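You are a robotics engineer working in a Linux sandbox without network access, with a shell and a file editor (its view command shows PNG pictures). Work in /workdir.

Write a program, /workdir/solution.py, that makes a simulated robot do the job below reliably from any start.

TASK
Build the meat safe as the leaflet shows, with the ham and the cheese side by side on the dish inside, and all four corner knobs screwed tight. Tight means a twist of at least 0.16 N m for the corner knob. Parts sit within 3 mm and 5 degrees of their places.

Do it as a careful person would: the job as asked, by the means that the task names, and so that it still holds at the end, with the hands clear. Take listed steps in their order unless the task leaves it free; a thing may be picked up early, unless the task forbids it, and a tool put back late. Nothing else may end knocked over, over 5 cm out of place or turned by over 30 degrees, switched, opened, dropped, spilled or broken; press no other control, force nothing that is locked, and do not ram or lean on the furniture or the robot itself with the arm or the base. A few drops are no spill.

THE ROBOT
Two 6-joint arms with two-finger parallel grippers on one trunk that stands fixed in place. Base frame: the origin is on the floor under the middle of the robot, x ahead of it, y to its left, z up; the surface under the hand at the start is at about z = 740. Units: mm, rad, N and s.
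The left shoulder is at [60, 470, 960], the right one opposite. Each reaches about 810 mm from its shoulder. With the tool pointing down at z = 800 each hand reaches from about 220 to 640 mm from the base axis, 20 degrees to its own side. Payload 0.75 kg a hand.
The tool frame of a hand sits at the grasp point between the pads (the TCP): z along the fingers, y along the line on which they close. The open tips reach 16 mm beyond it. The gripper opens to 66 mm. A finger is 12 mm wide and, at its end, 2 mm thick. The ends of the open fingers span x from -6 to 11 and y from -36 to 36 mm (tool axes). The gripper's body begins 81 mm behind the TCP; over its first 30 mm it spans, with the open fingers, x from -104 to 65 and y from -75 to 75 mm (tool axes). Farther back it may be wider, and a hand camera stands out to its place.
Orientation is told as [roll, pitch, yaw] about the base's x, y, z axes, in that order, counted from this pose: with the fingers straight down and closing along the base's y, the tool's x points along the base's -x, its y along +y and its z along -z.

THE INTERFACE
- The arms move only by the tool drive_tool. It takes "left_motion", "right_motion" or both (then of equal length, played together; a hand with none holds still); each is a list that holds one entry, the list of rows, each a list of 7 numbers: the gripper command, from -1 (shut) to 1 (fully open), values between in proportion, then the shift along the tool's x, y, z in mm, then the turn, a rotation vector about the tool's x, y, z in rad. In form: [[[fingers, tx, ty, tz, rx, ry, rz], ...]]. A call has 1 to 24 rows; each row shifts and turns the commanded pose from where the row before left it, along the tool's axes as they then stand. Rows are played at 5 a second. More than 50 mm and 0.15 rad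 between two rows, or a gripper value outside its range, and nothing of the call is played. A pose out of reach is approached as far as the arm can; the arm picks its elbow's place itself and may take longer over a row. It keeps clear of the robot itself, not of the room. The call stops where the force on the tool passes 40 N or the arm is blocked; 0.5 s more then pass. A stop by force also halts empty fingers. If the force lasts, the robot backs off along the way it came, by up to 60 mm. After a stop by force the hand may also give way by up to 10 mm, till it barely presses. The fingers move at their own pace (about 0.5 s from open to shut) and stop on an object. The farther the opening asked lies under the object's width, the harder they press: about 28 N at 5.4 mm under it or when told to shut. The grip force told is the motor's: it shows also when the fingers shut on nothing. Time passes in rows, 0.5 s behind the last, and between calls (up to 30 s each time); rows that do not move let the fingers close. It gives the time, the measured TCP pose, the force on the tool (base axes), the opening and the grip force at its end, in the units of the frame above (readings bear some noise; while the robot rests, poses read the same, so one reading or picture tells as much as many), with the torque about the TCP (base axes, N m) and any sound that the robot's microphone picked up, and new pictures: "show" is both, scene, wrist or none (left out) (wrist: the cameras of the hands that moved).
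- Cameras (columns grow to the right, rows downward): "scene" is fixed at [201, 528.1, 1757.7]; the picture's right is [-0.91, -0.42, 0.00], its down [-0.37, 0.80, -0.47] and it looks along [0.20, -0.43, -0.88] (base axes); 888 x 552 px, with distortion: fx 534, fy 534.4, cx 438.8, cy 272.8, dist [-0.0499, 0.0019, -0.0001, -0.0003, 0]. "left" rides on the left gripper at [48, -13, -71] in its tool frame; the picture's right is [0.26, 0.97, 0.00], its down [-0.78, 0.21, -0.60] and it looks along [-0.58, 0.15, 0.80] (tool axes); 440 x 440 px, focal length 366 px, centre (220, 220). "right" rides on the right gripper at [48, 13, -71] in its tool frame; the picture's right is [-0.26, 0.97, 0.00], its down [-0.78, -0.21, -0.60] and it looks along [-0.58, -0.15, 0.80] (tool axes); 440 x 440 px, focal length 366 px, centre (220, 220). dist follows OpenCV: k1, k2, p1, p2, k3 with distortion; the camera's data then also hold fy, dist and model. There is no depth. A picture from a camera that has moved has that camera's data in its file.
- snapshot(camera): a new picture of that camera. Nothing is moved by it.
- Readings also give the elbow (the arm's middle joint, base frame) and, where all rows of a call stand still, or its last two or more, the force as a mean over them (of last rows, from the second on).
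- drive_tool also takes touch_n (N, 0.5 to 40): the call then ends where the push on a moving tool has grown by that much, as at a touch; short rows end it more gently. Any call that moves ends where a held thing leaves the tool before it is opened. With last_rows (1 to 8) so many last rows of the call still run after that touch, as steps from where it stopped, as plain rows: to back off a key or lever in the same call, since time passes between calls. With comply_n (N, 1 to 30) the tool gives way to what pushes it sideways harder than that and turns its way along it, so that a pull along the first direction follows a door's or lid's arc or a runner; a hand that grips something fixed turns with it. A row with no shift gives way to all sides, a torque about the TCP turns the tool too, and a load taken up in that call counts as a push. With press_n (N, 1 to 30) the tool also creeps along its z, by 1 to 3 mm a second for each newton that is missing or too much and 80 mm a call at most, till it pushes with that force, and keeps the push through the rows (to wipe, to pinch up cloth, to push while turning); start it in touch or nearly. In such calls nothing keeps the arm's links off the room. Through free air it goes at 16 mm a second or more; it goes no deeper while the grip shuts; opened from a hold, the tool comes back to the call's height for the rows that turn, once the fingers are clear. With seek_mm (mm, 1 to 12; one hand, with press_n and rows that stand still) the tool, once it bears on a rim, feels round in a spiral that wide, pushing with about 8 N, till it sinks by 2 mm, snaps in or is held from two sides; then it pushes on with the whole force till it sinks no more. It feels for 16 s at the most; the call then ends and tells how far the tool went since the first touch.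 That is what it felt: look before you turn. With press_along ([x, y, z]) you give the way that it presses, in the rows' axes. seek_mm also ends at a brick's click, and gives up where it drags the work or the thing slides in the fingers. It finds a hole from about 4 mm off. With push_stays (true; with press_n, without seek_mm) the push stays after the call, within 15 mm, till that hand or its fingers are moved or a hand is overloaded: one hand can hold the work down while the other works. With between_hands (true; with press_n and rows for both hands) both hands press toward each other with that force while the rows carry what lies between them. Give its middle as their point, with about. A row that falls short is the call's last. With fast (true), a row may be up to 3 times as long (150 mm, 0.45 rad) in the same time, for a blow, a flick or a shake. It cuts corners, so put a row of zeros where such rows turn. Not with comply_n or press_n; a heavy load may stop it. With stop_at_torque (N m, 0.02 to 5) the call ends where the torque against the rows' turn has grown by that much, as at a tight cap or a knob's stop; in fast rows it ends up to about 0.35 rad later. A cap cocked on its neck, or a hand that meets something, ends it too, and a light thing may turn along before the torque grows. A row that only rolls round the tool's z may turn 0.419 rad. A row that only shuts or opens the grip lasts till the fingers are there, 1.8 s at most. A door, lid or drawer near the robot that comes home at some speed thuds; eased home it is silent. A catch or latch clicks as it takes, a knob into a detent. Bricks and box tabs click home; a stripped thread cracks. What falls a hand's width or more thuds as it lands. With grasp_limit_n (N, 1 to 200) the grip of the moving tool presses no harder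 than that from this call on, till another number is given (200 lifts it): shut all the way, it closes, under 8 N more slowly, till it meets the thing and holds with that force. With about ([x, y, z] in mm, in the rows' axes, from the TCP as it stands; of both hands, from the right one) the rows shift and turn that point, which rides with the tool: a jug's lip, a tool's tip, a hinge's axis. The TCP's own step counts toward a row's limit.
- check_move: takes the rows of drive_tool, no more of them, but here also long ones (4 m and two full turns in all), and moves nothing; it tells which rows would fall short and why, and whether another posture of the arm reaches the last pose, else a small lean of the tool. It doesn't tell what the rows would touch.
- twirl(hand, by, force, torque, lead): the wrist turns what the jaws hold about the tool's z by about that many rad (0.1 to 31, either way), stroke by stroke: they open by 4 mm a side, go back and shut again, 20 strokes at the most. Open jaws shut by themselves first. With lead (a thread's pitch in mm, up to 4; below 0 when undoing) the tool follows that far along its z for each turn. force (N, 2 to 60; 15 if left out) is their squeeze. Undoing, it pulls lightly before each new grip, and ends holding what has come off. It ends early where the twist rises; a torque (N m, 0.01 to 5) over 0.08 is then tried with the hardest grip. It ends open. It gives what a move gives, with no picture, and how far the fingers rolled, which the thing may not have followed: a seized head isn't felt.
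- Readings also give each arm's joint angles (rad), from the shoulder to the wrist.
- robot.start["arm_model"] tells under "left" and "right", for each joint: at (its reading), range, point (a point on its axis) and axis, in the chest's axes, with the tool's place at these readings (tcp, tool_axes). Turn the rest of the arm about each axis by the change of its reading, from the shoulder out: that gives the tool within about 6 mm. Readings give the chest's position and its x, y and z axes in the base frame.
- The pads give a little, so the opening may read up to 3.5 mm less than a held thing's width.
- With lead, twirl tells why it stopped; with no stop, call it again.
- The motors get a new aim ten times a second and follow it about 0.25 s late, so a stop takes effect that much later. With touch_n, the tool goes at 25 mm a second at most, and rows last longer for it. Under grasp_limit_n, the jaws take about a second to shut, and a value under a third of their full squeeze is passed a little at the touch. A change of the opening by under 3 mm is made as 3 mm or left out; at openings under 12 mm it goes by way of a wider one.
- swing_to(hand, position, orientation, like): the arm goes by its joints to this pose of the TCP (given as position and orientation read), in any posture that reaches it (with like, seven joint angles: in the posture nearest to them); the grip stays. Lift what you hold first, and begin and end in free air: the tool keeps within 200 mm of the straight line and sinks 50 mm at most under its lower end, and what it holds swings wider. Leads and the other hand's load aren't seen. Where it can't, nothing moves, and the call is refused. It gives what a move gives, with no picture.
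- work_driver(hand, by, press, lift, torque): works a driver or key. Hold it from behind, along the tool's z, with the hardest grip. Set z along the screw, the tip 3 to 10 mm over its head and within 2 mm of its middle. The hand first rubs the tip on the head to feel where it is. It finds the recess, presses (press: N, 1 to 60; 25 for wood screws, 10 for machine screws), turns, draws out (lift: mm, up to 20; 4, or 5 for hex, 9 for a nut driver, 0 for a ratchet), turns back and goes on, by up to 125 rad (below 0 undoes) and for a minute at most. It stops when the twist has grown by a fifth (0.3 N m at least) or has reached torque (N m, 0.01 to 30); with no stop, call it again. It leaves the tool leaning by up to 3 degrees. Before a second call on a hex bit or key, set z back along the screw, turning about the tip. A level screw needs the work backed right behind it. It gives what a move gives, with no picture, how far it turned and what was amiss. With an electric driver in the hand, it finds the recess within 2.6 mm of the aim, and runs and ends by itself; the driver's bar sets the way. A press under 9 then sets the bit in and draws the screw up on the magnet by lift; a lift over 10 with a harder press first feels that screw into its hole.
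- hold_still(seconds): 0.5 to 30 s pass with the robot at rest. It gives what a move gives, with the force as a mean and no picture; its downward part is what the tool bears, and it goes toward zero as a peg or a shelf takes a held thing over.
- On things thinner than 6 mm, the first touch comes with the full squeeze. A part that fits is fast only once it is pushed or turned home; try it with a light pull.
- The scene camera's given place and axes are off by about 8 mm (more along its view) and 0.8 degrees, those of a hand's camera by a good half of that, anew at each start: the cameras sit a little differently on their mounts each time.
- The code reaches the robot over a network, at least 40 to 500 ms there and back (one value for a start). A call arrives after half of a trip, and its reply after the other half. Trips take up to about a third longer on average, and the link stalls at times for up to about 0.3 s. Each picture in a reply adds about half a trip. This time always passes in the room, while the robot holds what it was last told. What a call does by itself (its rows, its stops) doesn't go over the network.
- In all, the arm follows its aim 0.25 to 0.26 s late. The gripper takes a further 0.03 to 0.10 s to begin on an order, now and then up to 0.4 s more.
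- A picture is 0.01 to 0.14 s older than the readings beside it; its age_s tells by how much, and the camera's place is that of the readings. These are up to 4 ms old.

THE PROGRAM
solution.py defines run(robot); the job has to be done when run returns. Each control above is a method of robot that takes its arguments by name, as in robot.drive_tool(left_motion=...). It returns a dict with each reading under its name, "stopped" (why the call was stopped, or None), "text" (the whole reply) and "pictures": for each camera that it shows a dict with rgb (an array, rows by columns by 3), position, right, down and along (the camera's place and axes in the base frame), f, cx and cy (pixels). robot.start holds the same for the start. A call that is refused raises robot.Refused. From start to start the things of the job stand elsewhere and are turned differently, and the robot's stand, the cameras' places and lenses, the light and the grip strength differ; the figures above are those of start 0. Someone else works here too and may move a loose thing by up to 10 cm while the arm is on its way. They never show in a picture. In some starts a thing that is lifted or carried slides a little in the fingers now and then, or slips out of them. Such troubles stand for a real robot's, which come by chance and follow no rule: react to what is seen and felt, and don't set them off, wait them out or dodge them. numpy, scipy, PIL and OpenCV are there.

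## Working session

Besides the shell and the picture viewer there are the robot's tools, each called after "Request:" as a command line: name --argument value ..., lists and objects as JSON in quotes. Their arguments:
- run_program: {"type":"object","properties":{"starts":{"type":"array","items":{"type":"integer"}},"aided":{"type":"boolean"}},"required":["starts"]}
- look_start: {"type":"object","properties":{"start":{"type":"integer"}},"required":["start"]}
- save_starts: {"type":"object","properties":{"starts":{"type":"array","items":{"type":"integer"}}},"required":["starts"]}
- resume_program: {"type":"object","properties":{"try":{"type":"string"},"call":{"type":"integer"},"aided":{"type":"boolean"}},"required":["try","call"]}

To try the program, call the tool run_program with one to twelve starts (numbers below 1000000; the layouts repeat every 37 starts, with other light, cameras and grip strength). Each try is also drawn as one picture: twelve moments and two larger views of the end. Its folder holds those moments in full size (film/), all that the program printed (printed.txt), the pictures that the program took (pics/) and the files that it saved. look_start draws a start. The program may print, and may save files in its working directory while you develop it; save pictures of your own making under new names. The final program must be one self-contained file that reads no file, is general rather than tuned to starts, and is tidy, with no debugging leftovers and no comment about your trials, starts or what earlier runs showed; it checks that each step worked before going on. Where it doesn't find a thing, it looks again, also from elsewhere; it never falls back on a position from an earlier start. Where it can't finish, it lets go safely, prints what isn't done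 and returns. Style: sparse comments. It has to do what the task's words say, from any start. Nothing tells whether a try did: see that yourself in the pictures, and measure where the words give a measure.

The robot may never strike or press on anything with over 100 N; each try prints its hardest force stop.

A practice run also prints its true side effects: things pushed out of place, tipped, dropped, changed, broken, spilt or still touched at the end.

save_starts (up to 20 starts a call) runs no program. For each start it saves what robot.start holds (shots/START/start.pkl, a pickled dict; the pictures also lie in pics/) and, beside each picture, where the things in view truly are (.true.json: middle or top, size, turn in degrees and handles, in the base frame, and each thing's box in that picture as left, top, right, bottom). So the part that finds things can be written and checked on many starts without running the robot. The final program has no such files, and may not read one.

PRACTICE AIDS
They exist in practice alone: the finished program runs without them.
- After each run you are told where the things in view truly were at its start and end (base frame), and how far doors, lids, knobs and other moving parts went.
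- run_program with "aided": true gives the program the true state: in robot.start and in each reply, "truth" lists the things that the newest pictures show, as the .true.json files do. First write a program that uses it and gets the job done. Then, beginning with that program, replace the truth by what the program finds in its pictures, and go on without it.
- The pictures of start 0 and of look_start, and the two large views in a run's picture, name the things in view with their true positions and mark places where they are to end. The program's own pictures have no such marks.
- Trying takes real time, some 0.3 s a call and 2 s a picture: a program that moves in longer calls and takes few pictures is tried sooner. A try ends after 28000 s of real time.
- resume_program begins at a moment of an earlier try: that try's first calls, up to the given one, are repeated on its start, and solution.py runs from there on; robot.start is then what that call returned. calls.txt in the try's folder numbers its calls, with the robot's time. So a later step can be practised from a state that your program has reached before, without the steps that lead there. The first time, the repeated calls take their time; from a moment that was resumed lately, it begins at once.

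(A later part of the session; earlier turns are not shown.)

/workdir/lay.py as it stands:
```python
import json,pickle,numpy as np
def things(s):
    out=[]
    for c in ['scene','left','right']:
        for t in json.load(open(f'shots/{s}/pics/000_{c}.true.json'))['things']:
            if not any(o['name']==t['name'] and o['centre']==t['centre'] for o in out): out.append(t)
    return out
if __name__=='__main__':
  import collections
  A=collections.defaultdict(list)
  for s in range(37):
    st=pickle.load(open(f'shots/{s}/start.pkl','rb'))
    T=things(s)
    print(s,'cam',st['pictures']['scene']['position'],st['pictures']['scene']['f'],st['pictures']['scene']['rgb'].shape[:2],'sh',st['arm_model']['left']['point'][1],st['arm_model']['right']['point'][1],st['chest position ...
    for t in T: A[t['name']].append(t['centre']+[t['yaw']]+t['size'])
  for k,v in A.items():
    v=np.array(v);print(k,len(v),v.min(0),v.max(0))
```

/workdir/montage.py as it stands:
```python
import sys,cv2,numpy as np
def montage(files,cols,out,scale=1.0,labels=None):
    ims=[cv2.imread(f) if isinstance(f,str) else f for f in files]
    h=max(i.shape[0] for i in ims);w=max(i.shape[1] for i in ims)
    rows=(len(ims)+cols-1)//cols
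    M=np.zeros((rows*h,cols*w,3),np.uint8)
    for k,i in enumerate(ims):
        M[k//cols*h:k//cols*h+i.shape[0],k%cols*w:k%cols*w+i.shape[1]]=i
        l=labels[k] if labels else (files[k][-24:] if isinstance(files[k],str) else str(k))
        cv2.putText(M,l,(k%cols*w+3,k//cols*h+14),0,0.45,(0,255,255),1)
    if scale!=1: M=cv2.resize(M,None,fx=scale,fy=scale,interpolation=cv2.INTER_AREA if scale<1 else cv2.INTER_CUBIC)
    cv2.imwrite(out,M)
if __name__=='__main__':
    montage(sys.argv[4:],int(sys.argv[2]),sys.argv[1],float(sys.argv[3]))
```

```bash
cd /workdir; python3 -c "
from lay import *
for s in range(37):
    T=things(s)
    print(s,' | '.join('%s %d,%d,%d'%(t['name'].split()[-1][:4] if 'panel' not in t['name'] else t['name'][0].upper(),t['centre'][0],t['centre'][1],t['yaw']) for t in T))
"; python3 montage.py v/a.png 3 0.75 shots/{6,7,9,10,12,15,16,17,19,22,31,35}/pics/000_scene.png
```

```text
0 base 375,69,-88 | dish 608,68,-82 | ham 635,-78,-5 | chee 608,-222,-171 | post 359,231,-90 | post 419,231,-180 | post 479,231,-90 | post 539,231,0 | L 435,438,2 | S 437,390,2 | L 439,342,2 | S 441,294,2 | fram 383,-214,-98 | lid 621,-412,39 | knob 346,-374,147 | knob 277,-401,-40
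1 base 359,56,-96 | dish 540,82,90 | ham 550,-94,-93 | chee 472,-170,94 | post 314,225,-81 | post 373,234,-171 | post 433,243,-81 | post 492,252,9 | L 415,492,-4 | S 412,444,-4 | L 408,397,-4 | S 404,349,-4 | fram 333,-214,-90 | lid 631,-332,-166 | knob 311,-368,49 | knob 324,-532,-65
2 base 369,53,-100 | dish 578,103,-68 | ham 574,-55,26 | chee 601,-147,5 | post 342,248,-94 | post 402,243,176 | post 462,239,-94 | post 522,235,-4 | L 444,465,-20 | S 428,420,-20 | L 412,375,-20 | S 396,330,-20 | fram 420,-233,-91 | lid 747,-336,100 | knob 367,-415,41 | knob 313,-428,30
3 base 387,-38,-83 | dish 588,7,178 | ham 637,-157,-33 | chee 565,-270,-116 | post 321,134,-91 | post 381,133,179 | post 441,131,-91 | post 501,130,-1 | L 454,355,-8 | S 447,307,-8 | L 440,260,-8 | S 434,212,-8 | fram 385,-313,-94 | lid 683,-458,93 | knob 402,-479,9 | knob 368,-555,100
4 base 398,64,-89 | dish 586,36,-93 | ham 597,-109,-9 | chee 623,-205,49 | post 316,257,-92 | post 376,255,178 | post 436,253,-92 | post 496,252,-2 | L 434,494,8 | S 441,447,8 | L 448,399,8 | S 455,352,8 | fram 413,-192,-91 | lid 667,-395,94 | knob 371,-363,81 | knob 315,-414,0
5 base 369,-42,-98 | dish 583,-42,-63 | ham 564,-197,24 | chee 590,-325,-105 | post 376,132,-86 | post 436,136,-176 | post 495,140,-86 | post 555,145,4 | L 445,365,-32 | S 419,325,-32 | L 393,284,-32 | S 367,244,-32 | fram 388,-317,-92 | lid 647,-460,11 | knob 331,-488,168 | knob 392,-485,79
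6 base 367,94,-87 | dish 578,151,96 | ham 579,6,-33 | chee 556,-148,-176 | post 441,283,-90 | post 501,283,-180 | post 561,283,-90 | post 621,284,0 | L 468,521,21 | S 485,476,21 | L 502,431,21 | S 519,386,21 | fram 380,-164,-87 | lid 692,-301,-4 | knob 377,-332,107 | knob 334,-398,18
7 base 401,52,-85 | dish 598,95,-92 | ham 635,-54,-7 | chee 601,-185,158 | post 345,229,-93 | post 405,225,177 | post 465,222,-93 | post 525,218,-3 | L 398,446,-25 | S 377,403,-25 | L 357,360,-25 | S 336,316,-25 | fram 397,-227,-105 | lid 721,-390,82 | knob 396,-448,78 | knob 551,-513,-87
8 base 374,-49,-89 | dish 613,12,-63 | ham 564,-136,0 | chee 602,-243,138 | post 350,175,-95 | post 409,170,175 | post 469,165,-95 | post 529,160,-5 | L 432,399,-5 | S 427,351,-5 | L 423,303,-5 | S 419,255,-5 | fram 369,-309,-95 | lid 652,-415,-178 | knob 371,-534,-105 | knob 327,-574,-95
9 base 479,-91,-85 | dish 663,-66,99 | ham 612,-271,96 | chee 610,-367,-3 | post 388,97,-92 | post 448,96,178 | post 508,94,-92 | post 568,93,-2 | L 484,326,-17 | S 470,280,-17 | L 456,234,-17 | S 443,188,-17 | fram 448,-369,-83 | lid 679,-573,-78 | knob 381,-529,66 | knob 527,-666,56
10 base 391,-47,-89 | dish 605,-37,-16 | ham 580,-153,94 | chee 601,-324,83 | post 364,122,-74 | post 422,139,-164 | post 479,156,-74 | post 537,172,16 | L 370,390,-3 | S 367,342,-3 | L 365,294,-3 | S 363,246,-3 | fram 417,-297,-92 | lid 732,-503,103 | knob 412,-525,84 | knob 310,-631,-74
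11 base 396,-5,-94 | dish 578,33,-89 | ham 585,-211,97 | chee 594,-330,-81 | post 382,194,-99 | post 441,185,171 | post 501,175,-99 | post 560,166,-9 | L 430,432,26 | S 451,389,26 | L 472,346,26 | S 493,303,26 | fram 402,-264,-92 | lid 598,-500,62 | knob 313,-431,-78 | knob 374,-526,-152
12 base 416,-1,97 | dish 630,-28,-2 | ham 651,-204,-54 | chee 596,-305,-172 | post 378,168,-86 | post 438,172,-176 | post 498,177,-86 | post 558,181,4 | L 516,400,-18 | S 501,354,-18 | L 485,308,-18 | S 470,263,-18 | fram 452,-264,-92 | lid 706,-478,161 | knob 402,-415,-65 | knob 418,-535,22
13 base 362,60,-89 | dish 530,72,-99 | ham 532,-121,-71 | chee 649,-197,-100 | post 356,244,-98 | post 415,236,172 | post 475,228,-98 | post 534,220,-8 | L 476,460,6 | S 481,412,6 | L 487,365,6 | S 492,317,6 | fram 384,-273,-176 | lid 688,-341,6 | knob 420,-447,17 | knob 367,-555,-150
14 base 393,-45,-97 | dish 603,5,-86 | ham 597,-216,-48 | chee 617,-333,157 | post 299,152,-93 | post 359,149,177 | post 419,146,-93 | post 479,143,-3 | L 356,390,36 | S 384,351,36 | L 412,312,36 | S 440,273,36 | fram 408,-315,-91 | lid 690,-505,88 | knob 377,-468,168 | knob 333,-514,-116
15 base 413,53,-96 | dish 635,75,-98 | ham 666,-100,130 | chee 623,-212,-103 | post 383,231,-86 | post 443,235,-176 | post 503,239,-86 | post 563,243,4 | L 466,458,-25 | S 445,414,-25 | L 425,371,-25 | S 404,327,-25 | fram 453,-225,-89 | lid 782,-327,-113 | knob 372,-444,-49 | knob 471,-454,-114
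16 base 424,-7,-89 | dish 611,-3,-98 | ham 632,-142,-17 | chee 603,-270,-83 | post 340,216,-97 | post 400,208,173 | post 459,201,-97 | post 519,193,-7 | L 426,431,-12 | S 416,384,-12 | L 405,337,-12 | S 395,290,-12 | fram 415,-269,-88 | lid 718,-472,-48 | knob 446,-420,-61 | knob 394,-462,-6
17 base 431,105,-83 | dish 629,106,-87 | ham 662,-39,16 | chee 571,-80,-86 | post 455,300,-87 | post 515,303,-177 | post 575,306,-87 | post 635,309,3 | L 491,538,-4 | S 488,490,-4 | L 484,442,-4 | S 480,394,-4 | fram 422,-167,-96 | lid 708,-283,-110 | knob 440,-382,160 | knob 411,-457,-32
18 base 399,-107,-95 | dish 603,27,-115 | ham 614,-158,86 | chee 551,-251,-109 | post 304,97,-87 | post 364,100,-177 | post 424,102,-87 | post 484,105,3 | L 341,327,33 | S 367,287,33 | L 393,246,33 | S 419,206,33 | fram 393,-401,-94 | lid 734,-416,-163 | knob 290,-592,-40 | knob 444,-644,-120
19 base 442,7,-89 | dish 644,55,87 | ham 637,-127,105 | chee 633,-266,51 | post 347,197,-86 | post 407,201,-176 | post 466,206,-86 | post 526,210,4 | L 438,429,28 | S 460,387,28 | L 483,345,28 | S 506,302,28 | fram 424,-257,-87 | lid 680,-469,170 | knob 458,-446,52 | knob 506,-514,25
20 base 380,-35,-87 | dish 574,-19,-69 | ham 573,-176,140 | chee 700,-233,-109 | post 385,137,-93 | post 445,134,177 | post 505,131,-93 | post 565,128,-3 | L 381,373,38 | S 410,335,38 | L 439,297,38 | S 468,259,38 | fram 374,-307,-97 | lid 722,-423,85 | knob 528,-345,-87 | knob 444,-565,-15
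21 base 380,57,-101 | dish 604,62,9 | ham 634,-83,-14 | chee 570,-243,-168 | post 335,228,-90 | post 395,228,-180 | post 455,228,-90 | post 515,228,0 | L 364,444,-8 | S 357,397,-8 | L 350,349,-8 | S 343,301,-8 | fram 392,-220,-98 | lid 732,-320,-135 | knob 300,-403,109 | knob 351,-488,121
22 base 376,104,-93 | dish 554,130,-92 | ham 568,-63,-93 | chee 546,-204,2 | post 415,292,-90 | post 475,293,-180 | post 535,293,-90 | post 595,293,0 | L 484,542,-4 | S 480,494,-4 | L 477,446,-4 | S 474,398,-4 | fram 391,-168,-93 | lid 643,-363,81 | knob 382,-337,169 | knob 330,-494,-124
23 base 368,56,-80 | dish 601,59,-96 | ham 557,-139,-24 | chee 685,-231,172 | post 318,242,-91 | post 378,241,179 | post 438,241,-91 | post 498,240,-1 | L 393,469,-13 | S 381,422,-13 | L 370,376,-13 | S 359,329,-13 | fram 406,-217,-92 | lid 606,-381,-178 | knob 276,-284,-74 | knob 374,-459,9
24 base 395,-46,-99 | dish 604,-41,-74 | ham 595,-200,-12 | chee 604,-316,-174 | post 307,132,-89 | post 367,133,-179 | post 427,133,-89 | post 487,134,1 | L 534,367,-27 | S 512,325,-27 | L 490,282,-27 | S 468,240,-27 | fram 402,-314,-92 | lid 609,-497,-17 | knob 300,-475,27 | knob 329,-573,98
25 base 378,-47,-88 | dish 552,8,-91 | ham 574,-129,-38 | chee 650,-275,-21 | post 331,140,-95 | post 391,135,175 | post 451,130,-95 | post 510,125,-5 | L 369,355,22 | S 387,311,22 | L 405,266,22 | S 424,222,22 | fram 377,-331,-89 | lid 638,-431,67 | knob 366,-523,-100 | knob 442,-604,-115
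26 base 379,90,-86 | dish 560,118,-90 | ham 577,-83,-164 | chee 697,-140,162 | post 308,257,-90 | post 368,257,-180 | post 428,257,-90 | post 488,258,0 | L 440,507,-7 | S 434,460,-7 | L 428,412,-7 | S 422,365,-7 | fram 405,-171,-93 | lid 749,-307,4 | knob 380,-339,-85 | knob 304,-430,-53
27 base 404,55,-92 | dish 587,83,-103 | ham 580,-77,129 | chee 551,-247,-145 | post 358,250,-85 | post 418,255,-175 | post 477,260,-85 | post 537,264,5 | L 459,481,25 | S 480,438,25 | L 500,394,25 | S 521,351,25 | fram 391,-215,-88 | lid 708,-304,159 | knob 315,-379,-49 | knob 301,-458,132
28 base 357,51,-85 | dish 577,77,-68 | ham 617,-75,150 | chee 614,-211,94 | post 344,221,-87 | post 404,224,-177 | post 464,228,-87 | post 523,232,3 | L 426,492,24 | S 446,448,24 | L 465,404,24 | S 484,360,24 | fram 416,-221,-98 | lid 611,-471,5 | knob 391,-397,28 | knob 390,-546,-98
29 base 460,-110,-92 | dish 649,-49,-79 | ham 660,-200,119 | chee 598,-289,-104 | post 404,103,-93 | post 464,99,177 | post 523,96,-93 | post 583,92,-3 | L 507,327,24 | S 526,284,24 | L 546,240,24 | S 566,196,24 | fram 433,-377,-87 | lid 729,-437,-160 | knob 425,-578,34 | knob 550,-579,116
30 base 360,-40,-87 | dish 551,-44,104 | ham 486,-219,-113 | chee 516,-319,-67 | post 278,120,-89 | post 338,121,-179 | post 398,122,-89 | post 458,123,1 | L 368,343,28 | S 390,301,28 | L 413,259,28 | S 435,216,28 | fram 320,-311,-91 | lid 615,-464,-21 | knob 285,-520,117 | knob 380,-563,26
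31 base 461,71,-90 | dish 628,100,-92 | ham 687,-108,6 | chee 642,-210,-1 | post 385,228,-90 | post 445,228,-180 | post 505,228,-90 | post 565,228,0 | L 544,443,26 | S 565,400,26 | L 586,357,26 | S 608,314,26 | fram 452,-210,-76 | lid 688,-418,115 | knob 357,-400,134 | knob 464,-374,-69
32 base 431,19,-91 | dish 595,52,-91 | ham 616,-166,17 | chee 640,-293,141 | post 385,178,-90 | post 445,178,-180 | post 505,178,-90 | post 565,178,0 | L 568,396,-17 | S 554,350,-17 | L 541,304,-17 | S 527,258,-17 | fram 430,-270,-94 | lid 751,-441,-99 | knob 369,-438,-153 | knob 496,-434,33
33 base 391,-44,-93 | dish 589,2,-86 | ham 528,-258,89 | chee 613,-341,-178 | post 324,129,-92 | post 384,126,178 | post 444,124,-92 | post 504,122,-2 | L 467,352,-4 | S 463,304,-4 | L 459,256,-4 | S 456,208,-4 | fram 363,-312,-92 | lid 592,-496,89 | knob 425,-489,153 | knob 359,-603,154
34 base 453,-98,-87 | dish 628,-115,-94 | ham 577,-351,-168 | chee 724,-398,-91 | post 376,80,-95 | post 436,75,175 | post 496,70,-95 | post 556,64,-5 | L 478,313,-7 | S 473,265,-7 | L 467,217,-7 | S 462,170,-7 | fram 424,-362,-93 | lid 723,-578,137 | knob 488,-534,-93 | knob 341,-576,-73
35 base 402,16,-88 | dish 599,58,-95 | ham 634,-138,-142 | chee 553,-268,-144 | post 307,194,-95 | post 367,189,175 | post 426,184,-95 | post 486,180,-5 | L 475,434,-18 | S 460,388,-18 | L 445,343,-18 | S 431,297,-18 | fram 397,-263,-96 | lid 740,-346,-86 | knob 277,-482,74 | knob 428,-475,-65
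36 base 379,7,-102 | dish 578,-13,-92 | ham 562,-140,99 | chee 591,-238,-100 | post 321,185,-87 | post 381,188,-177 | post 441,191,-87 | post 501,194,3 | L 462,436,-24 | S 443,392,-24 | L 424,348,-24 | S 404,304,-24 | fram 402,-275,-89 | lid 734,-365,87 | knob 289,-460,-45 | knob 426,-540,-148
```

View /workdir/runs/003_start1/pics/000_scene.png

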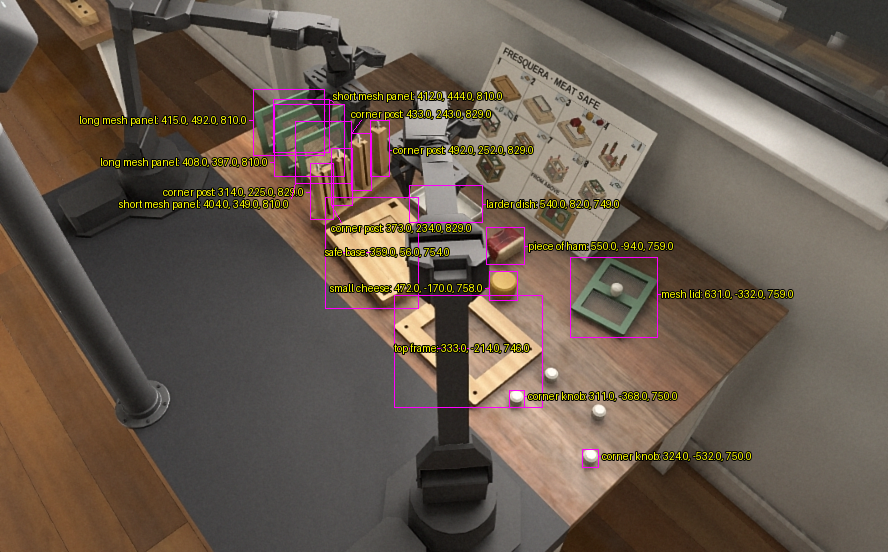

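View /workdir/v/a.png

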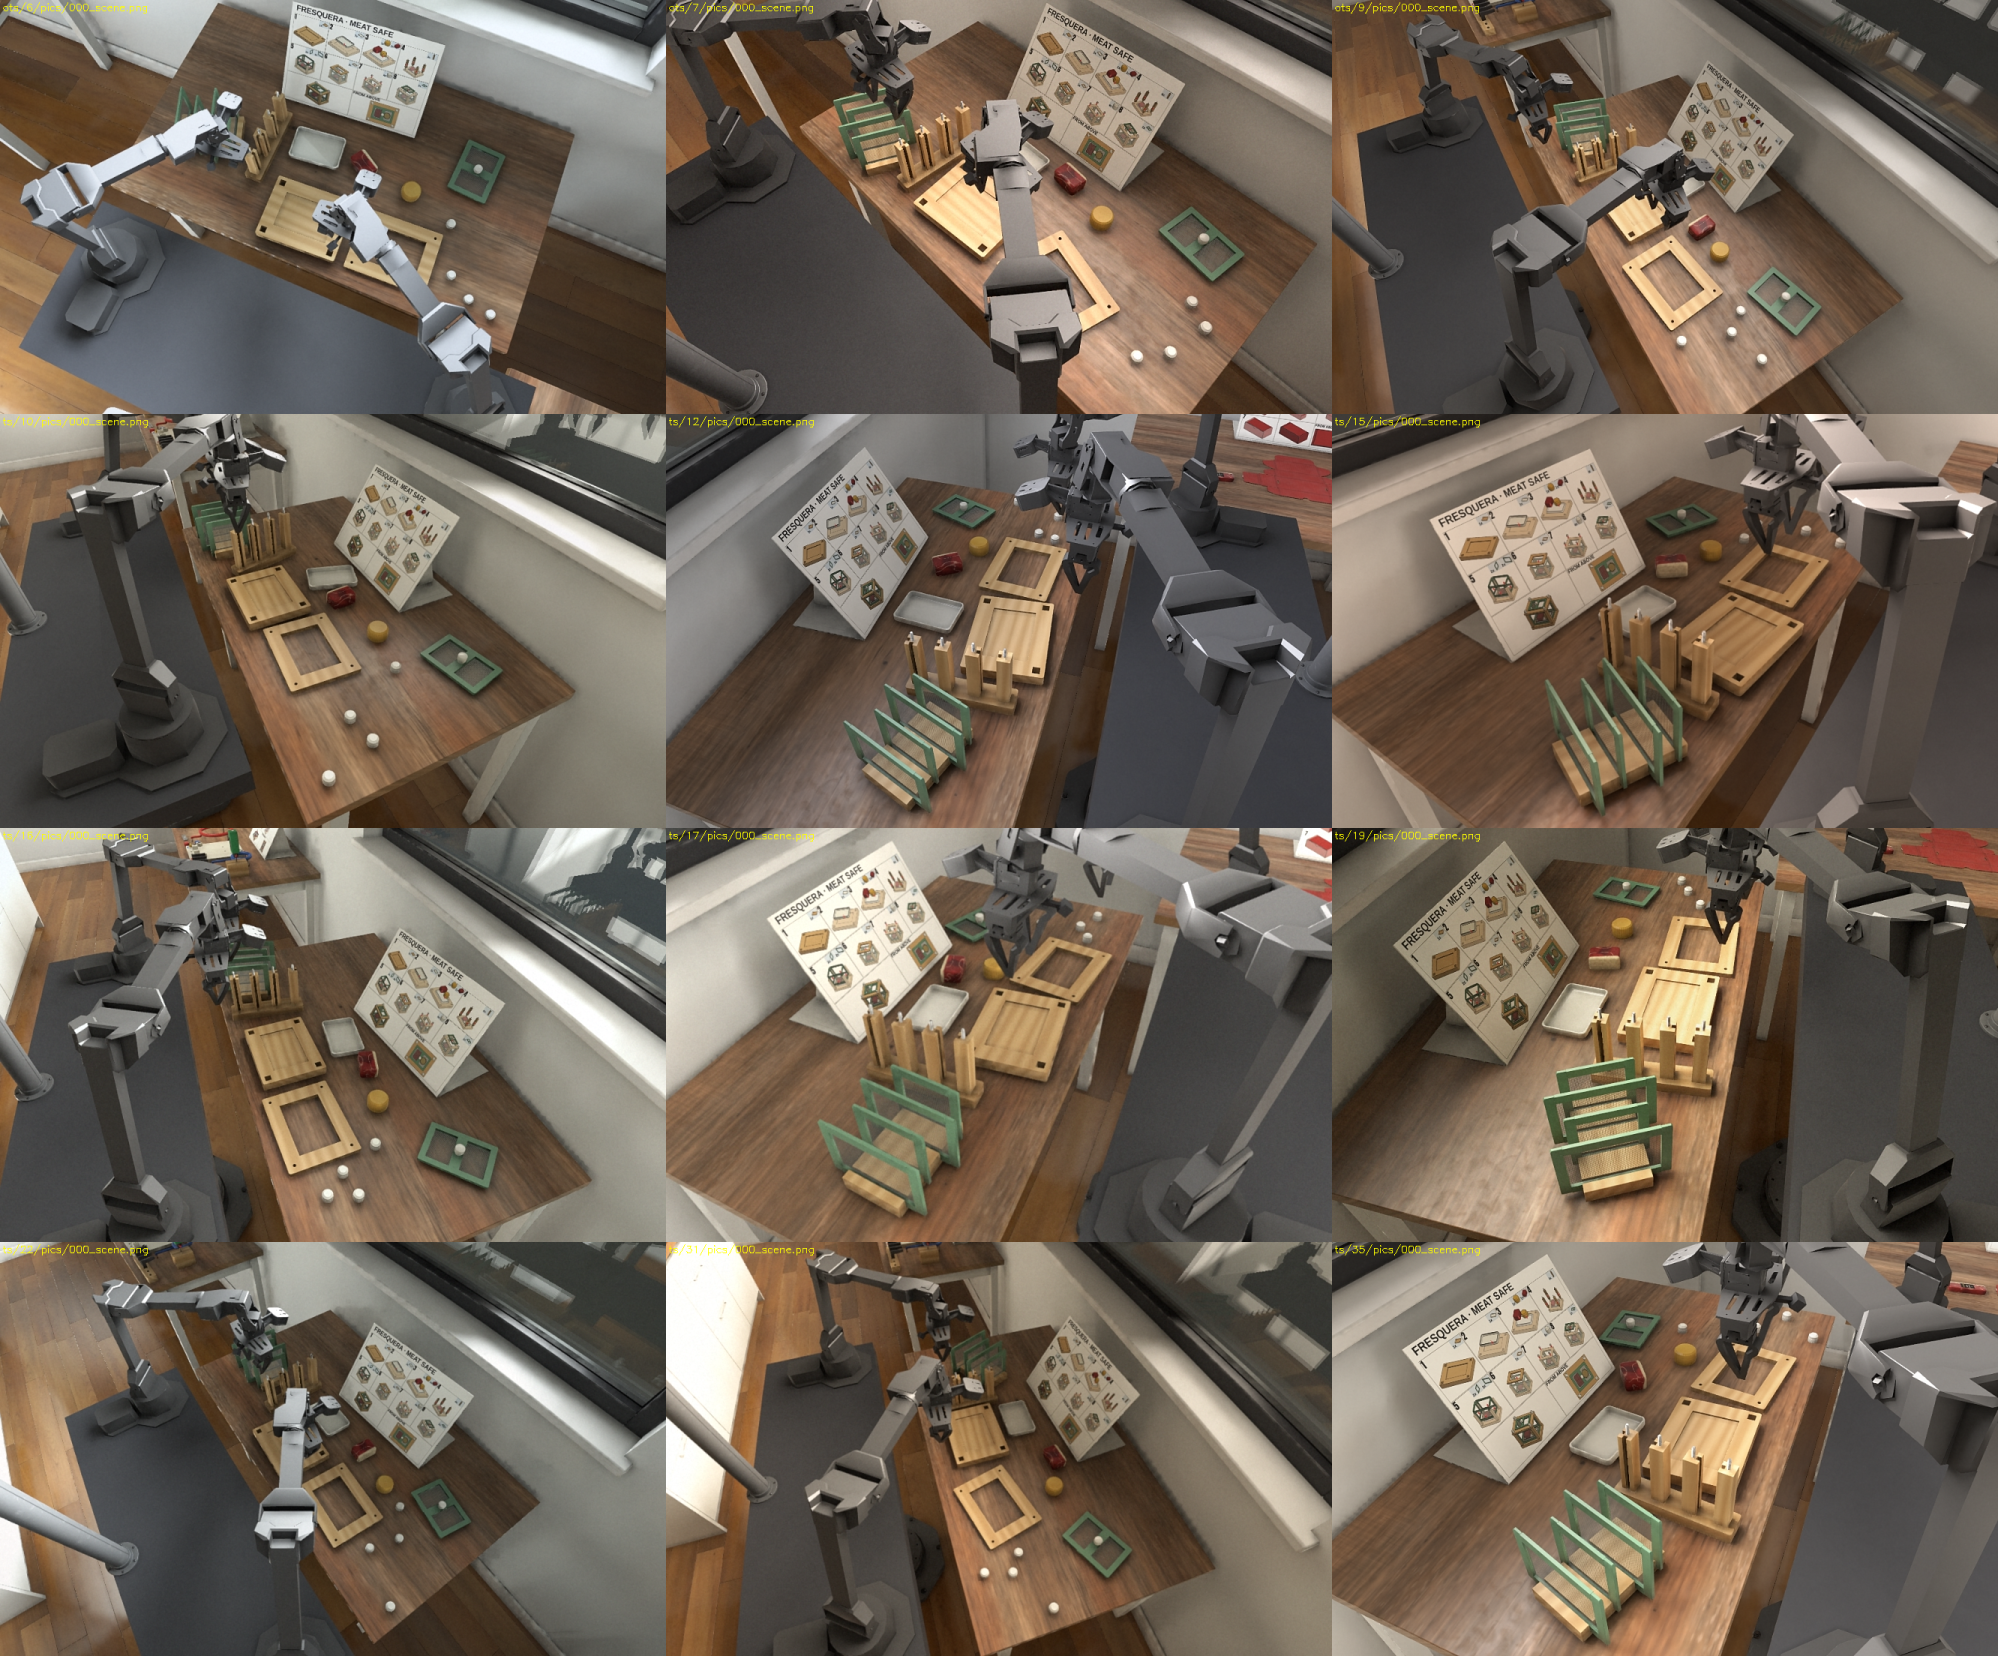

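```bash
cd /workdir; cat > lib0.py <<'E'
import numpy as np, cv2, pickle
from scipy.spatial.transform import Rotation as Rot
R0=np.diag([-1.,1,-1])
def rpy2R(o): return Rot.from_euler('xyz',o).as_matrix()@R0
def R2rpy(R): return Rot.from_matrix(R@R0).as_euler('xyz')
LOG=[]
class Arm:
    def __init__(s,robot,side):
        s.r=robot;s.side=side;s.last=robot.start
        s.p=np.array(s.last[side+'_position'],float);s.R=rpy2R(s.last[side+'_orientation']);s.g=1.0
    def meas(s): return np.array(s.last[s.side+'_position']),rpy2R(s.last[s.side+'_orientation'])
    def go(s,p,R=None,g=None,step=30,astep=0.12,hold=1,**kw):
        p=np.array(p,float);R=s.R if R is None else R
        if g is not None: s.g=g
        rv=Rot.from_matrix(s.R.T@R).as_rotvec()
        n=max(1,int(np.ceil(max(np.linalg.norm(p-s.p)/step,np.linalg.norm(rv)/astep))))
        rows=[];Rc=s.R.copy();d=(p-s.p)/n
        for i in range(n):
            rows.append([s.g]+list(Rc.T@d)+list(rv/n));Rc=Rc@Rot.from_rotvec(rv/n).as_matrix()
        rows+=[[s.g,0,0,0,0,0,0]]*hold
        rows=[[float(x) for x in r] for r in rows]
        while rows:
            k=dict(kw)
            if len(rows)>24: k.pop('show',None)
            s.last=s.r.drive_tool(**{s.side+'_motion':[rows[:24]]},**k);rows=rows[24:]
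        s.p=p;s.R=R
        mp,mR=s.meas()
        print(s.side,'cmd',p.round(1),R2rpy(R).round(3),'err',(mp-p).round(1),np.degrees(Rot.from_matrix(mR@R.T).as_rotvec()).round(2),'F',s.last[s.side+'_wrist_force'],s.last['stopped'],s.last['clock'])
        LOG.append(dict(s.last,cmd=(p,R),side=s.side))
        return s.last
def save(): pickle.dump(LOG,open('log.pkl','wb'))
E
cat lib0.py > solution.py; cat >> solution.py <<'E'
def run(robot):
    L=Arm(robot,'left');R=Arm(robot,'right')
    for i in range(3): L.go(L.p)
    r=R.go([330,-330,1020],rpy2R([0,0,0]),show='wrist')
    print(r['text']);print(r.keys());print(r.get('truth'))
    L.go([330,70,1000],rpy2R([0,0,0]),show='wrist')
    L.go([330,70,1000],rpy2R([0,0.5,0]),show='wrist')
    L.go([300,70,900],rpy2R([0,0.0,0]),show='wrist')
    L.go([450,70,950],rpy2R([0,0.0,0]),show='wrist')
    L.go([560,70,1000],rpy2R([0,-0.5,0]),show='wrist')
    L.go([600,130,1000],rpy2R([0,-0.5,0]),show='wrist')
    L.go([600,0,1000],rpy2R([0,-0.5,0]),show='wrist')
    L.go([600,60,900],rpy2R([0,-0.5,0]),show='wrist')
    L.go([450,150,1020],rpy2R([0,0,0]))
    L.go([359,231,960],rpy2R([0,0,0]),show='wrist')
    L.go([450,231,980],rpy2R([0,0,0]),show='wrist')
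    L.go([450,150,960],rpy2R([0,0,1.57]),show='wrist')
    L.go([450,240,980],rpy2R([0,0,1.57]),show='wrist')
    L.go([450,330,940],rpy2R([0,0,1.57]),show='wrist')
    L.go([400,380,960],rpy2R([0,0,0]),show='wrist')
    R.go([320,-214,920],rpy2R([0,0,0]),show='wrist')
    R.go([350,-380,860],rpy2R([0,0,0]),show='wrist')
    R.go([560,-412,860],rpy2R([0,0,0]),show='wrist')
    R.go([560,-160,880],rpy2R([0,0,0]),show='both')
    save()
E
```

```text
(no output)
```

Request:
run_program --starts '[0]' --aided true

```text
start 0: the program ran to its end; ended at 47 s after 23 calls; force stops 0; side effects: none; picture: runs/004_start0/film.png
truly, at the start (base frame, mm): safe base middle [375.0, 69.0, 754.0], turned -88.0 degrees; larder dish middle [608.0, 68.0, 749.0], turned -82.0 degrees; piece of ham middle [635.0, -78.0, 759.0], turned -5.0 degrees; small cheese middle [608.0, -222.0, 758.0], turned -171.0 degrees; corner post middle [359.0, 231.0, 829.0], turned -90.0 degrees; corner post middle [419.0, 231.0, 829.0], turned -180.0 degrees; corner post middle [479.0, 231.0, 829.0], turned -90.0 degrees; corner post middle [539.0, 231.0, 829.0], turned 0.0 degrees; long mesh panel middle [435.0, 438.0, 810.0], turned 2.0 degrees; short mesh panel middle [437.0, 390.0, 810.0], turned 2.0 degrees; long mesh panel middle [439.0, 342.0, 810.0], turned 2.0 degrees; short mesh panel middle [441.0, 294.0, 810.0], turned 2.0 degrees; top frame middle [383.0, -214.0, 746.0], turned -98.0 degrees; mesh lid middle [621.0, -412.0, 759.0], turned 39.0 degrees; corner knob middle [346.0, -374.0, 750.0], turned 147.0 degrees; corner knob middle [277.0, -401.0, 750.0], turned -40.0 degrees
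truly, at the end (base frame, mm): safe base middle [375.0, 69.0, 754.0], turned -88.0 degrees; larder dish middle [608.0, 68.0, 749.0], turned -82.0 degrees; piece of ham middle [635.0, -78.0, 759.0], turned -5.0 degrees; small cheese middle [608.0, -222.0, 758.0], turned -171.0 degrees; corner post middle [359.0, 231.0, 829.0], turned -90.0 degrees; corner post middle [419.0, 231.0, 829.0], turned -180.0 degrees; corner post middle [479.0, 231.0, 829.0], turned -90.0 degrees; corner post middle [539.0, 231.0, 829.0], turned 0.0 degrees; long mesh panel middle [435.0, 438.0, 810.0], turned 2.0 degrees; short mesh panel middle [437.0, 390.0, 810.0], turned 2.0 degrees; long mesh panel middle [439.0, 342.0, 810.0], turned 2.0 degrees; short mesh panel middle [441.0, 294.0, 810.0], turned 2.0 degrees; top frame middle [383.0, -214.0, 746.0], turned -98.0 degrees; mesh lid middle [621.0, -412.0, 759.0], turned 39.0 degrees; corner knob middle [346.0, -374.0, 750.0], turned 147.0 degrees; corner knob middle [277.0, -401.0, 750.0], turned -40.0 degrees
16.0, 38.0], 'yaw': 39.0, 'tilt': 0, 'foot_top_z': [740.0, 778.0]}, {'name': 'corner knob', 'centre': [346.0, -374.0, 750.0], 'size': [25.0, 25.0, 21.0], 'yaw': 147.0, 'tilt': 0, 'foot_top_z': [740.0, 761.0]}, {'name': 'corner knob', 'centre': [277.0, -401.0, 750.0], 'size': [25.0, 25.0, 21.0], 'yaw': -40.0, 'tilt': 0, 'foot_top_z': [740.0, 761.0]}]
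left cmd [ 330.   70. 1000.] [0. 0. 0.] err [-0.3  2.9  0. ] [ 0.4   0.11 -0.11] F [-2.9, 5.1, -2.2] None 7.4
left cmd [ 330.   70. 1000.] [0.  0.5 0. ] err [-1.3  0.9  0.4] [ 0.25 -0.46 -0.54] F [-5.2, 6.5, -3.2] None 9.3
left cmd [300.  70. 900.] [0. 0. 0.] err [ 2.5  0.4 -5.2] [ 0.63  0.28 -0.29] F [2.5, -5.5, 0.1] None 11.3
left cmd [450.  70. 950.] [0. 0. 0.] err [-0.7 -0.7  0.1] [0.11 0.   0.23] F [-7.3, 6.6, -2.6] None 13.5
left cmd [ 560.   70. 1000.] [ 0.  -0.5  0. ] err [-24.1  -2.2 -11. ] [ 0.16  6.07 -0.04] F [-2.7, 1.9, 1.0] None 15.2
left cmd [ 600.  130. 1000.] [ 0.  -0.5  0. ] err [-22.1  -0.8 -28.9] [0.62 6.53 0.29] F [9.0, -6.8, 0.8] None 16.8
left cmd [ 600.    0. 1000.] [ 0.  -0.5  0. ] err [-23.5 108.9 -16. ] [-0.07  5.96  0.26] F [-1.7, 2.5, 0.1] None 17.9
left cmd [600.  60. 900.] [ 0.  -0.5  0. ] err [-35.1 105.8 -27.3] [ 0.5   6.64 -0.29] F [5.7, -4.4, -0.9] None 19.8
left cmd [ 450.  150. 1020.] [0. 0. 0.] err [-18.4 105.6  -5.6] [ 0.02  6.02 -0.29] F [4.6, -3.3, 0.2] None 22.4
left cmd [359. 231. 960.] [0. 0. 0.] err [-26.  104.5   5.4] [-0.38  5.67 -0.38] F [3.1, -2.3, 0.3] None 24.2
left cmd [450. 231. 980.] [0. 0. 0.] err [-28.1 107.8  -1.8] [-0.56  5.85 -0.26] F [-4.4, 1.3, -1.1] None 26.0
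left cmd [450. 150. 960.] [0.   0.   1.57] err [-27.7 112.8   0.3] [-0.52  5.79  0.15] F [-4.2, 2.9, -0.1] None 29.7
left cmd [450. 240. 980.] [0.   0.   1.57] err [-23.9 106.8  -4. ] [-0.63  5.96  0.14] F [4.5, -1.7, 1.3] None 31.5
left cmd [450. 330. 940.] [0.   0.   1.57] err [-26.1 106.9  -4.1] [-0.92  6.13  0.07] F [4.4, -0.6, 0.6] None 33.2
left cmd [400. 380. 960.] [0. 0. 0.] err [-24.5 106.3   0.3] [-1.08  5.67 -0.18] F [3.8, -0.3, -0.4] None 37.0
right cmd [ 320. -214.  920.] [0. 0. 0.] err [-2.3 -2.6 -0.8] [ 0.11  0.29 -0.  ] F [-2.0, -2.9, -0.1] None 39.1
right cmd [ 350. -380.  860.] [0. 0. 0.] err [ 0.6  2.6 -0.7] [ 0.57  0.11 -0.  ] F [1.8, 0.9, -0.2] None 41.3
right cmd [ 560. -412.  860.] [0. 0. 0.] err [-4.   4.9 -1. ] [ 0.69  0.63 -0.  ] F [-4.8, 0.9, 0.1] None 43.8
right cmd [ 560. -160.  880.] [0. 0. 0.] err [ -1.2   1.6 -10.8] [-0.29  1.43  0.29] F [5.1, 3.1, 0.2] None 46.6
```

```bash
cd /workdir; ls runs/004_start0 runs/004_start0/*/; head -c 2500 runs/004_start0/printed.txt; cat runs/004_start0/calls.txt | cut -c1-200 | head -30;  python3 montage.py v/a.png 4 1 $(ls runs/004_start0/pics/*{left,right}.png | sort | tail -n +1)
```

```text
runs/004_start0:
calls.txt
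film
film.png
log.pkl
pics
printed.txt
solution.py

runs/004_start0/film/:
00_0s.png
01_5s.png
02_11s.png
03_11s.png
04_17s.png
05_22s.png
06_30s.png
07_37s.png
08_44s.png
09_44s.png
10_47s.png
11_47s.png

runs/004_start0/pics/:
000_left.json
000_left.png
000_right.json
000_right.png
000_scene.json
000_scene.png
004_right.json
004_right.png
006_left.json
006_left.png
007_left.json
007_left.png
008_left.json
008_left.png
010_left.json
010_left.png
011_left.json
011_left.png
012_left.json
012_left.png
014_left.json
014_left.png
015_left.json
015_left.png
018_left.json
018_left.png
019_left.json
019_left.png
020_left.json
020_left.png
022_left.json
022_left.png
023_left.json
023_left.png
024_left.json
024_left.png
026_right.json
026_right.png
027_right.json
027_right.png
028_right.json
028_right.png
030_right.json
030_right.png
030_scene.json
030_scene.png
left cmd [376.1 182.7 996. ] [ 0.014  0.016 -0.002] err [-0.7  0.5  0.2] [ 0.17  0.17 -0.  ] F [-1.8, 1.9, -1.0] None 1.0
left cmd [376.1 182.7 996. ] [ 0.014  0.016 -0.002] err [-0.6  0.4  0.3] [ 0.17  0.17 -0.  ] F [-1.7, 1.8, 0.4] None 2.1
left cmd [376.1 182.7 996. ] [ 0.014  0.016 -0.002] err [-0.6  0.3  0.4] [ 0.17  0.17 -0.  ] F [-1.6, 2.1, 0.1] None 3.2
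right cmd [ 330. -330. 1020.] [0. 0. 0.] err [-2.2  2.9 -1.7] [ 0.29  0.4  -0.17] F [2.7, 2.2, 2.1] None 5.5
clock: 5.5
left_position: [375.7, 182.9, 996.5]
left_orientation: [0.016, 0.018, -0.002]
left_wrist_force: [-1.6, 1.3, -0.1]
left_moment: [-0.06, 0.02, -0.02]
left_grip_width: 65.9
left_gripper_force: 0.0
left_joint angles: [0.738, 0.258, 0.0, 1.442, 0.0, 1.466, 0.735]
left_elbow: [159.0, 379.8, 1235.1]
right_position: [327.8, -327.1, 1018.3]
right_orientation: [0.005, 0.007, -0.003]
right_wrist_force: [2.7, 2.2, 2.1]
right_moment: [-0.06, 0.0, -0.07]
right_grip_width: 65.9
right_gripper_force: 0.2
right_joint angles: [0.485, -0.169, 0.0, 1.901, 0.007, 1.415, 0.487]
right_elbow: [67.1, -466.0, 1266.0]
right joints allow a turn about the tool's z of: [2.443, -3.491]
chest position: [0.1, 0.1, 960.0]
chest axes: [[1.0, 0.0, 0.0], [0.0, 1.0, 0.0], [0.0, 0.0, 1.0]]
dict_keys(['stopped', 'text', 'clock', 'left_position', 'left_orientation', 'left_wrist_force', 'left_moment', 'left_grip_width', 'left_gripper_force', 'left_joint angles', 'left_elbow', 'right_position', 'right_orientation', 'right_wrist_force', 'right_moment', 'right_grip_width', 'right_gripper_force', 'right_joint angles', 'right_elbow', "right joints allow a turn about the tool's z of", 'chest position', 'chest axes', 'truth', 'pictures'])
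[{'name': 'safe base', 'centre': [375.0, 69.0, 754.0], 'size': [230.0, 180.0, 29.0], 'yaw': -88.0, 'tilt': 0, 'foot_top_z': [740.0, 769.0]}, {'name': 'larder dish', 'centre': [608.0, 68.0, 749.0], 'size': [150.0, 100.0, 18.0], 'yaw': -82.0, 'tilt': 0, 'foot_top_z': [740.0, 758.0]}, {'name': 'piece of ham', 'centre': [635.0, -78.0, 759.0], 'size': [50.0, 74.0, 38.0], 'yaw': -5.0, 'tilt': 0, 'foot_top_z': [740.0, 778.0]}, {'name': 'small cheese', 'centre': [608.0, -222.0, 758.0], 'size': [55.0, 55.0, 36.0], 'yaw': -171.0, 'tilt': 0, 'foot_top_z': [740.0, 776.0]}, {'name': 'corner post', 'centre': [359.0, 231.0, 829.0], 'size': [26.0, 26.0, 162.0], 'yaw': -90.0, 'tilt': 0, 'foot_top_z': [748.0, 910.0]}, {'name': 'corner post', 'centre': [419.0, 231.0, 829.0], 'size': [26.0, 26.0, 162.0], 'yaw': -1801 1.0 s drive_tool
2 2.1 s drive_tool
3 3.2 s drive_tool
4 5.5 s drive_tool
5 7.4 s drive_tool
6 9.3 s drive_tool
7 11.3 s drive_tool
8 13.5 s drive_tool
9 15.2 s drive_tool
10 16.8 s drive_tool
11 17.9 s drive_tool
12 19.8 s drive_tool
13 22.4 s drive_tool
14 24.2 s drive_tool
15 26.0 s drive_tool
16 29.7 s drive_tool
17 31.5 s drive_tool
18 33.2 s drive_tool
19 37.0 s drive_tool
20 39.1 s drive_tool
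21 41.3 s drive_tool
22 43.8 s drive_tool
23 46.6 s drive_tool
```

View /workdir/v/a.png

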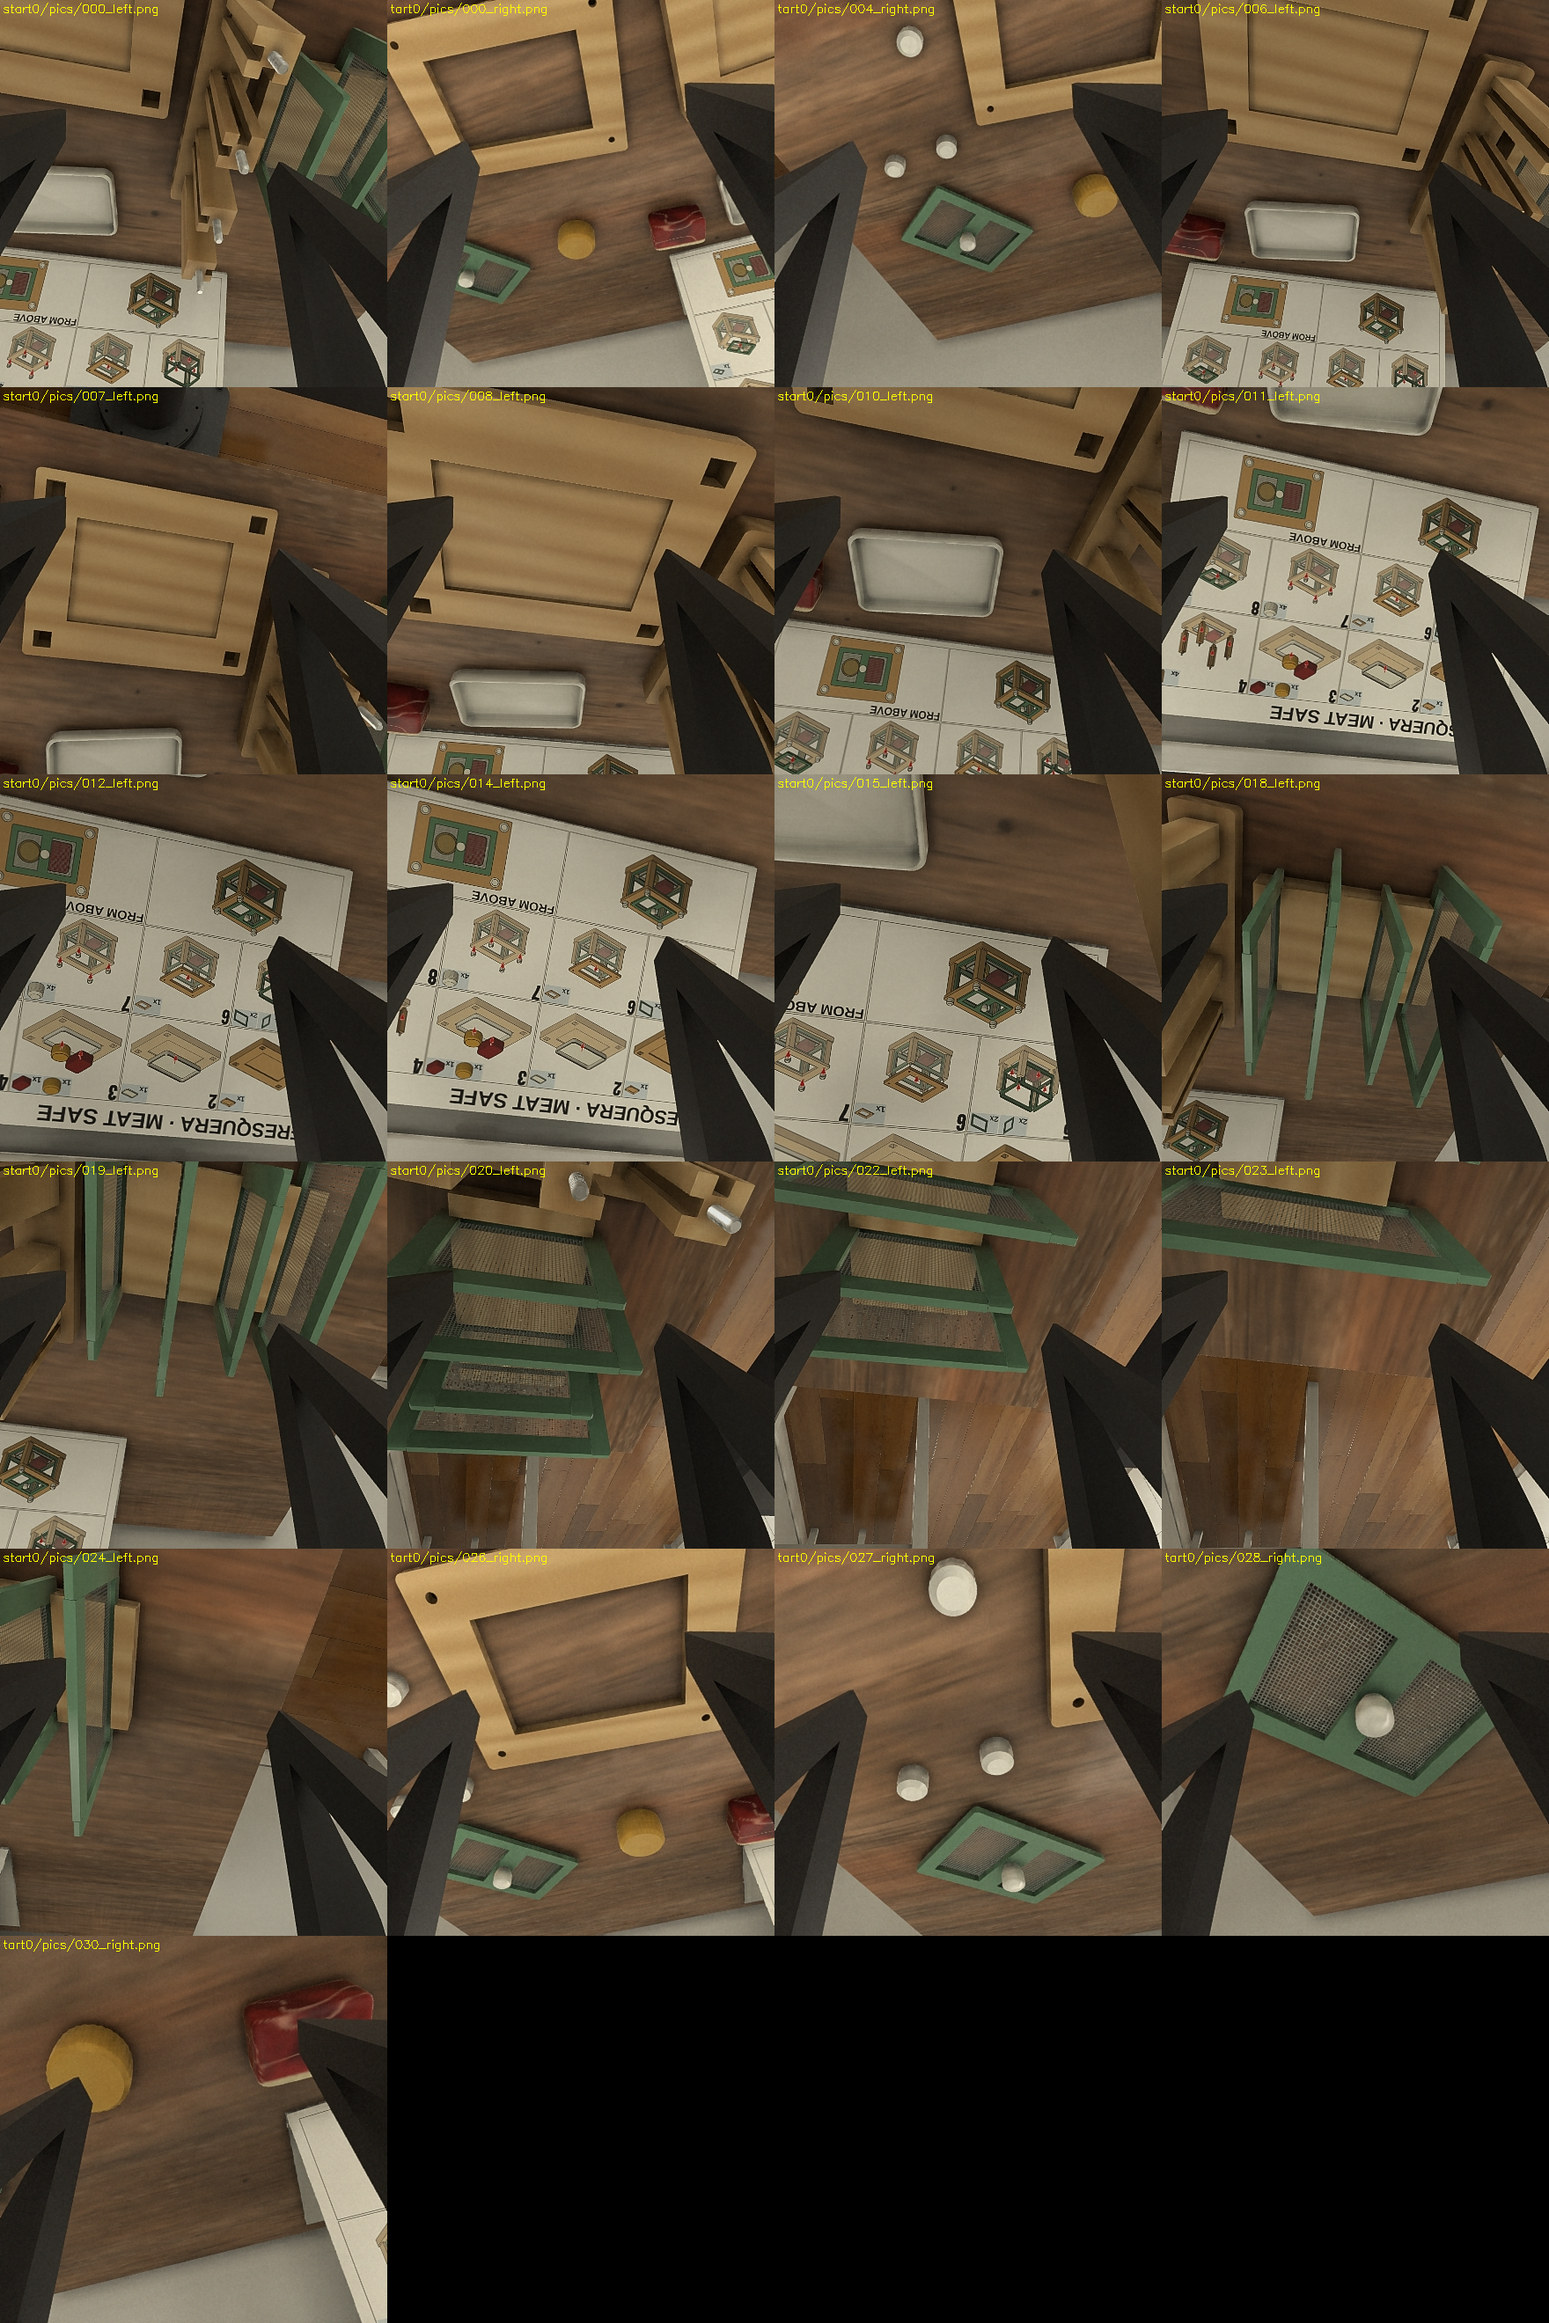

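```bash
cd /workdir; python3 -c "
import cv2,numpy as np
from montage import montage
P='runs/004_start0/pics/'
a=cv2.imread(P+'011_left.png')[::-1,::-1]
b=cv2.imread(P+'014_left.png')[::-1,::-1]
c=cv2.imread(P+'000_left.png')[0:350,170:370]
d=cv2.imread(P+'020_left.png')[0:110,150:440]
R=lambda i,s:cv2.resize(i,None,fx=s,fy=s,interpolation=cv2.INTER_CUBIC)
montage([R(a[40:400,60:440],2.4),R(b[260:430,270:440],5),R(c,2.5),R(d,3.1)],2,'v/a.png')
"
```

```text
(no output)
```

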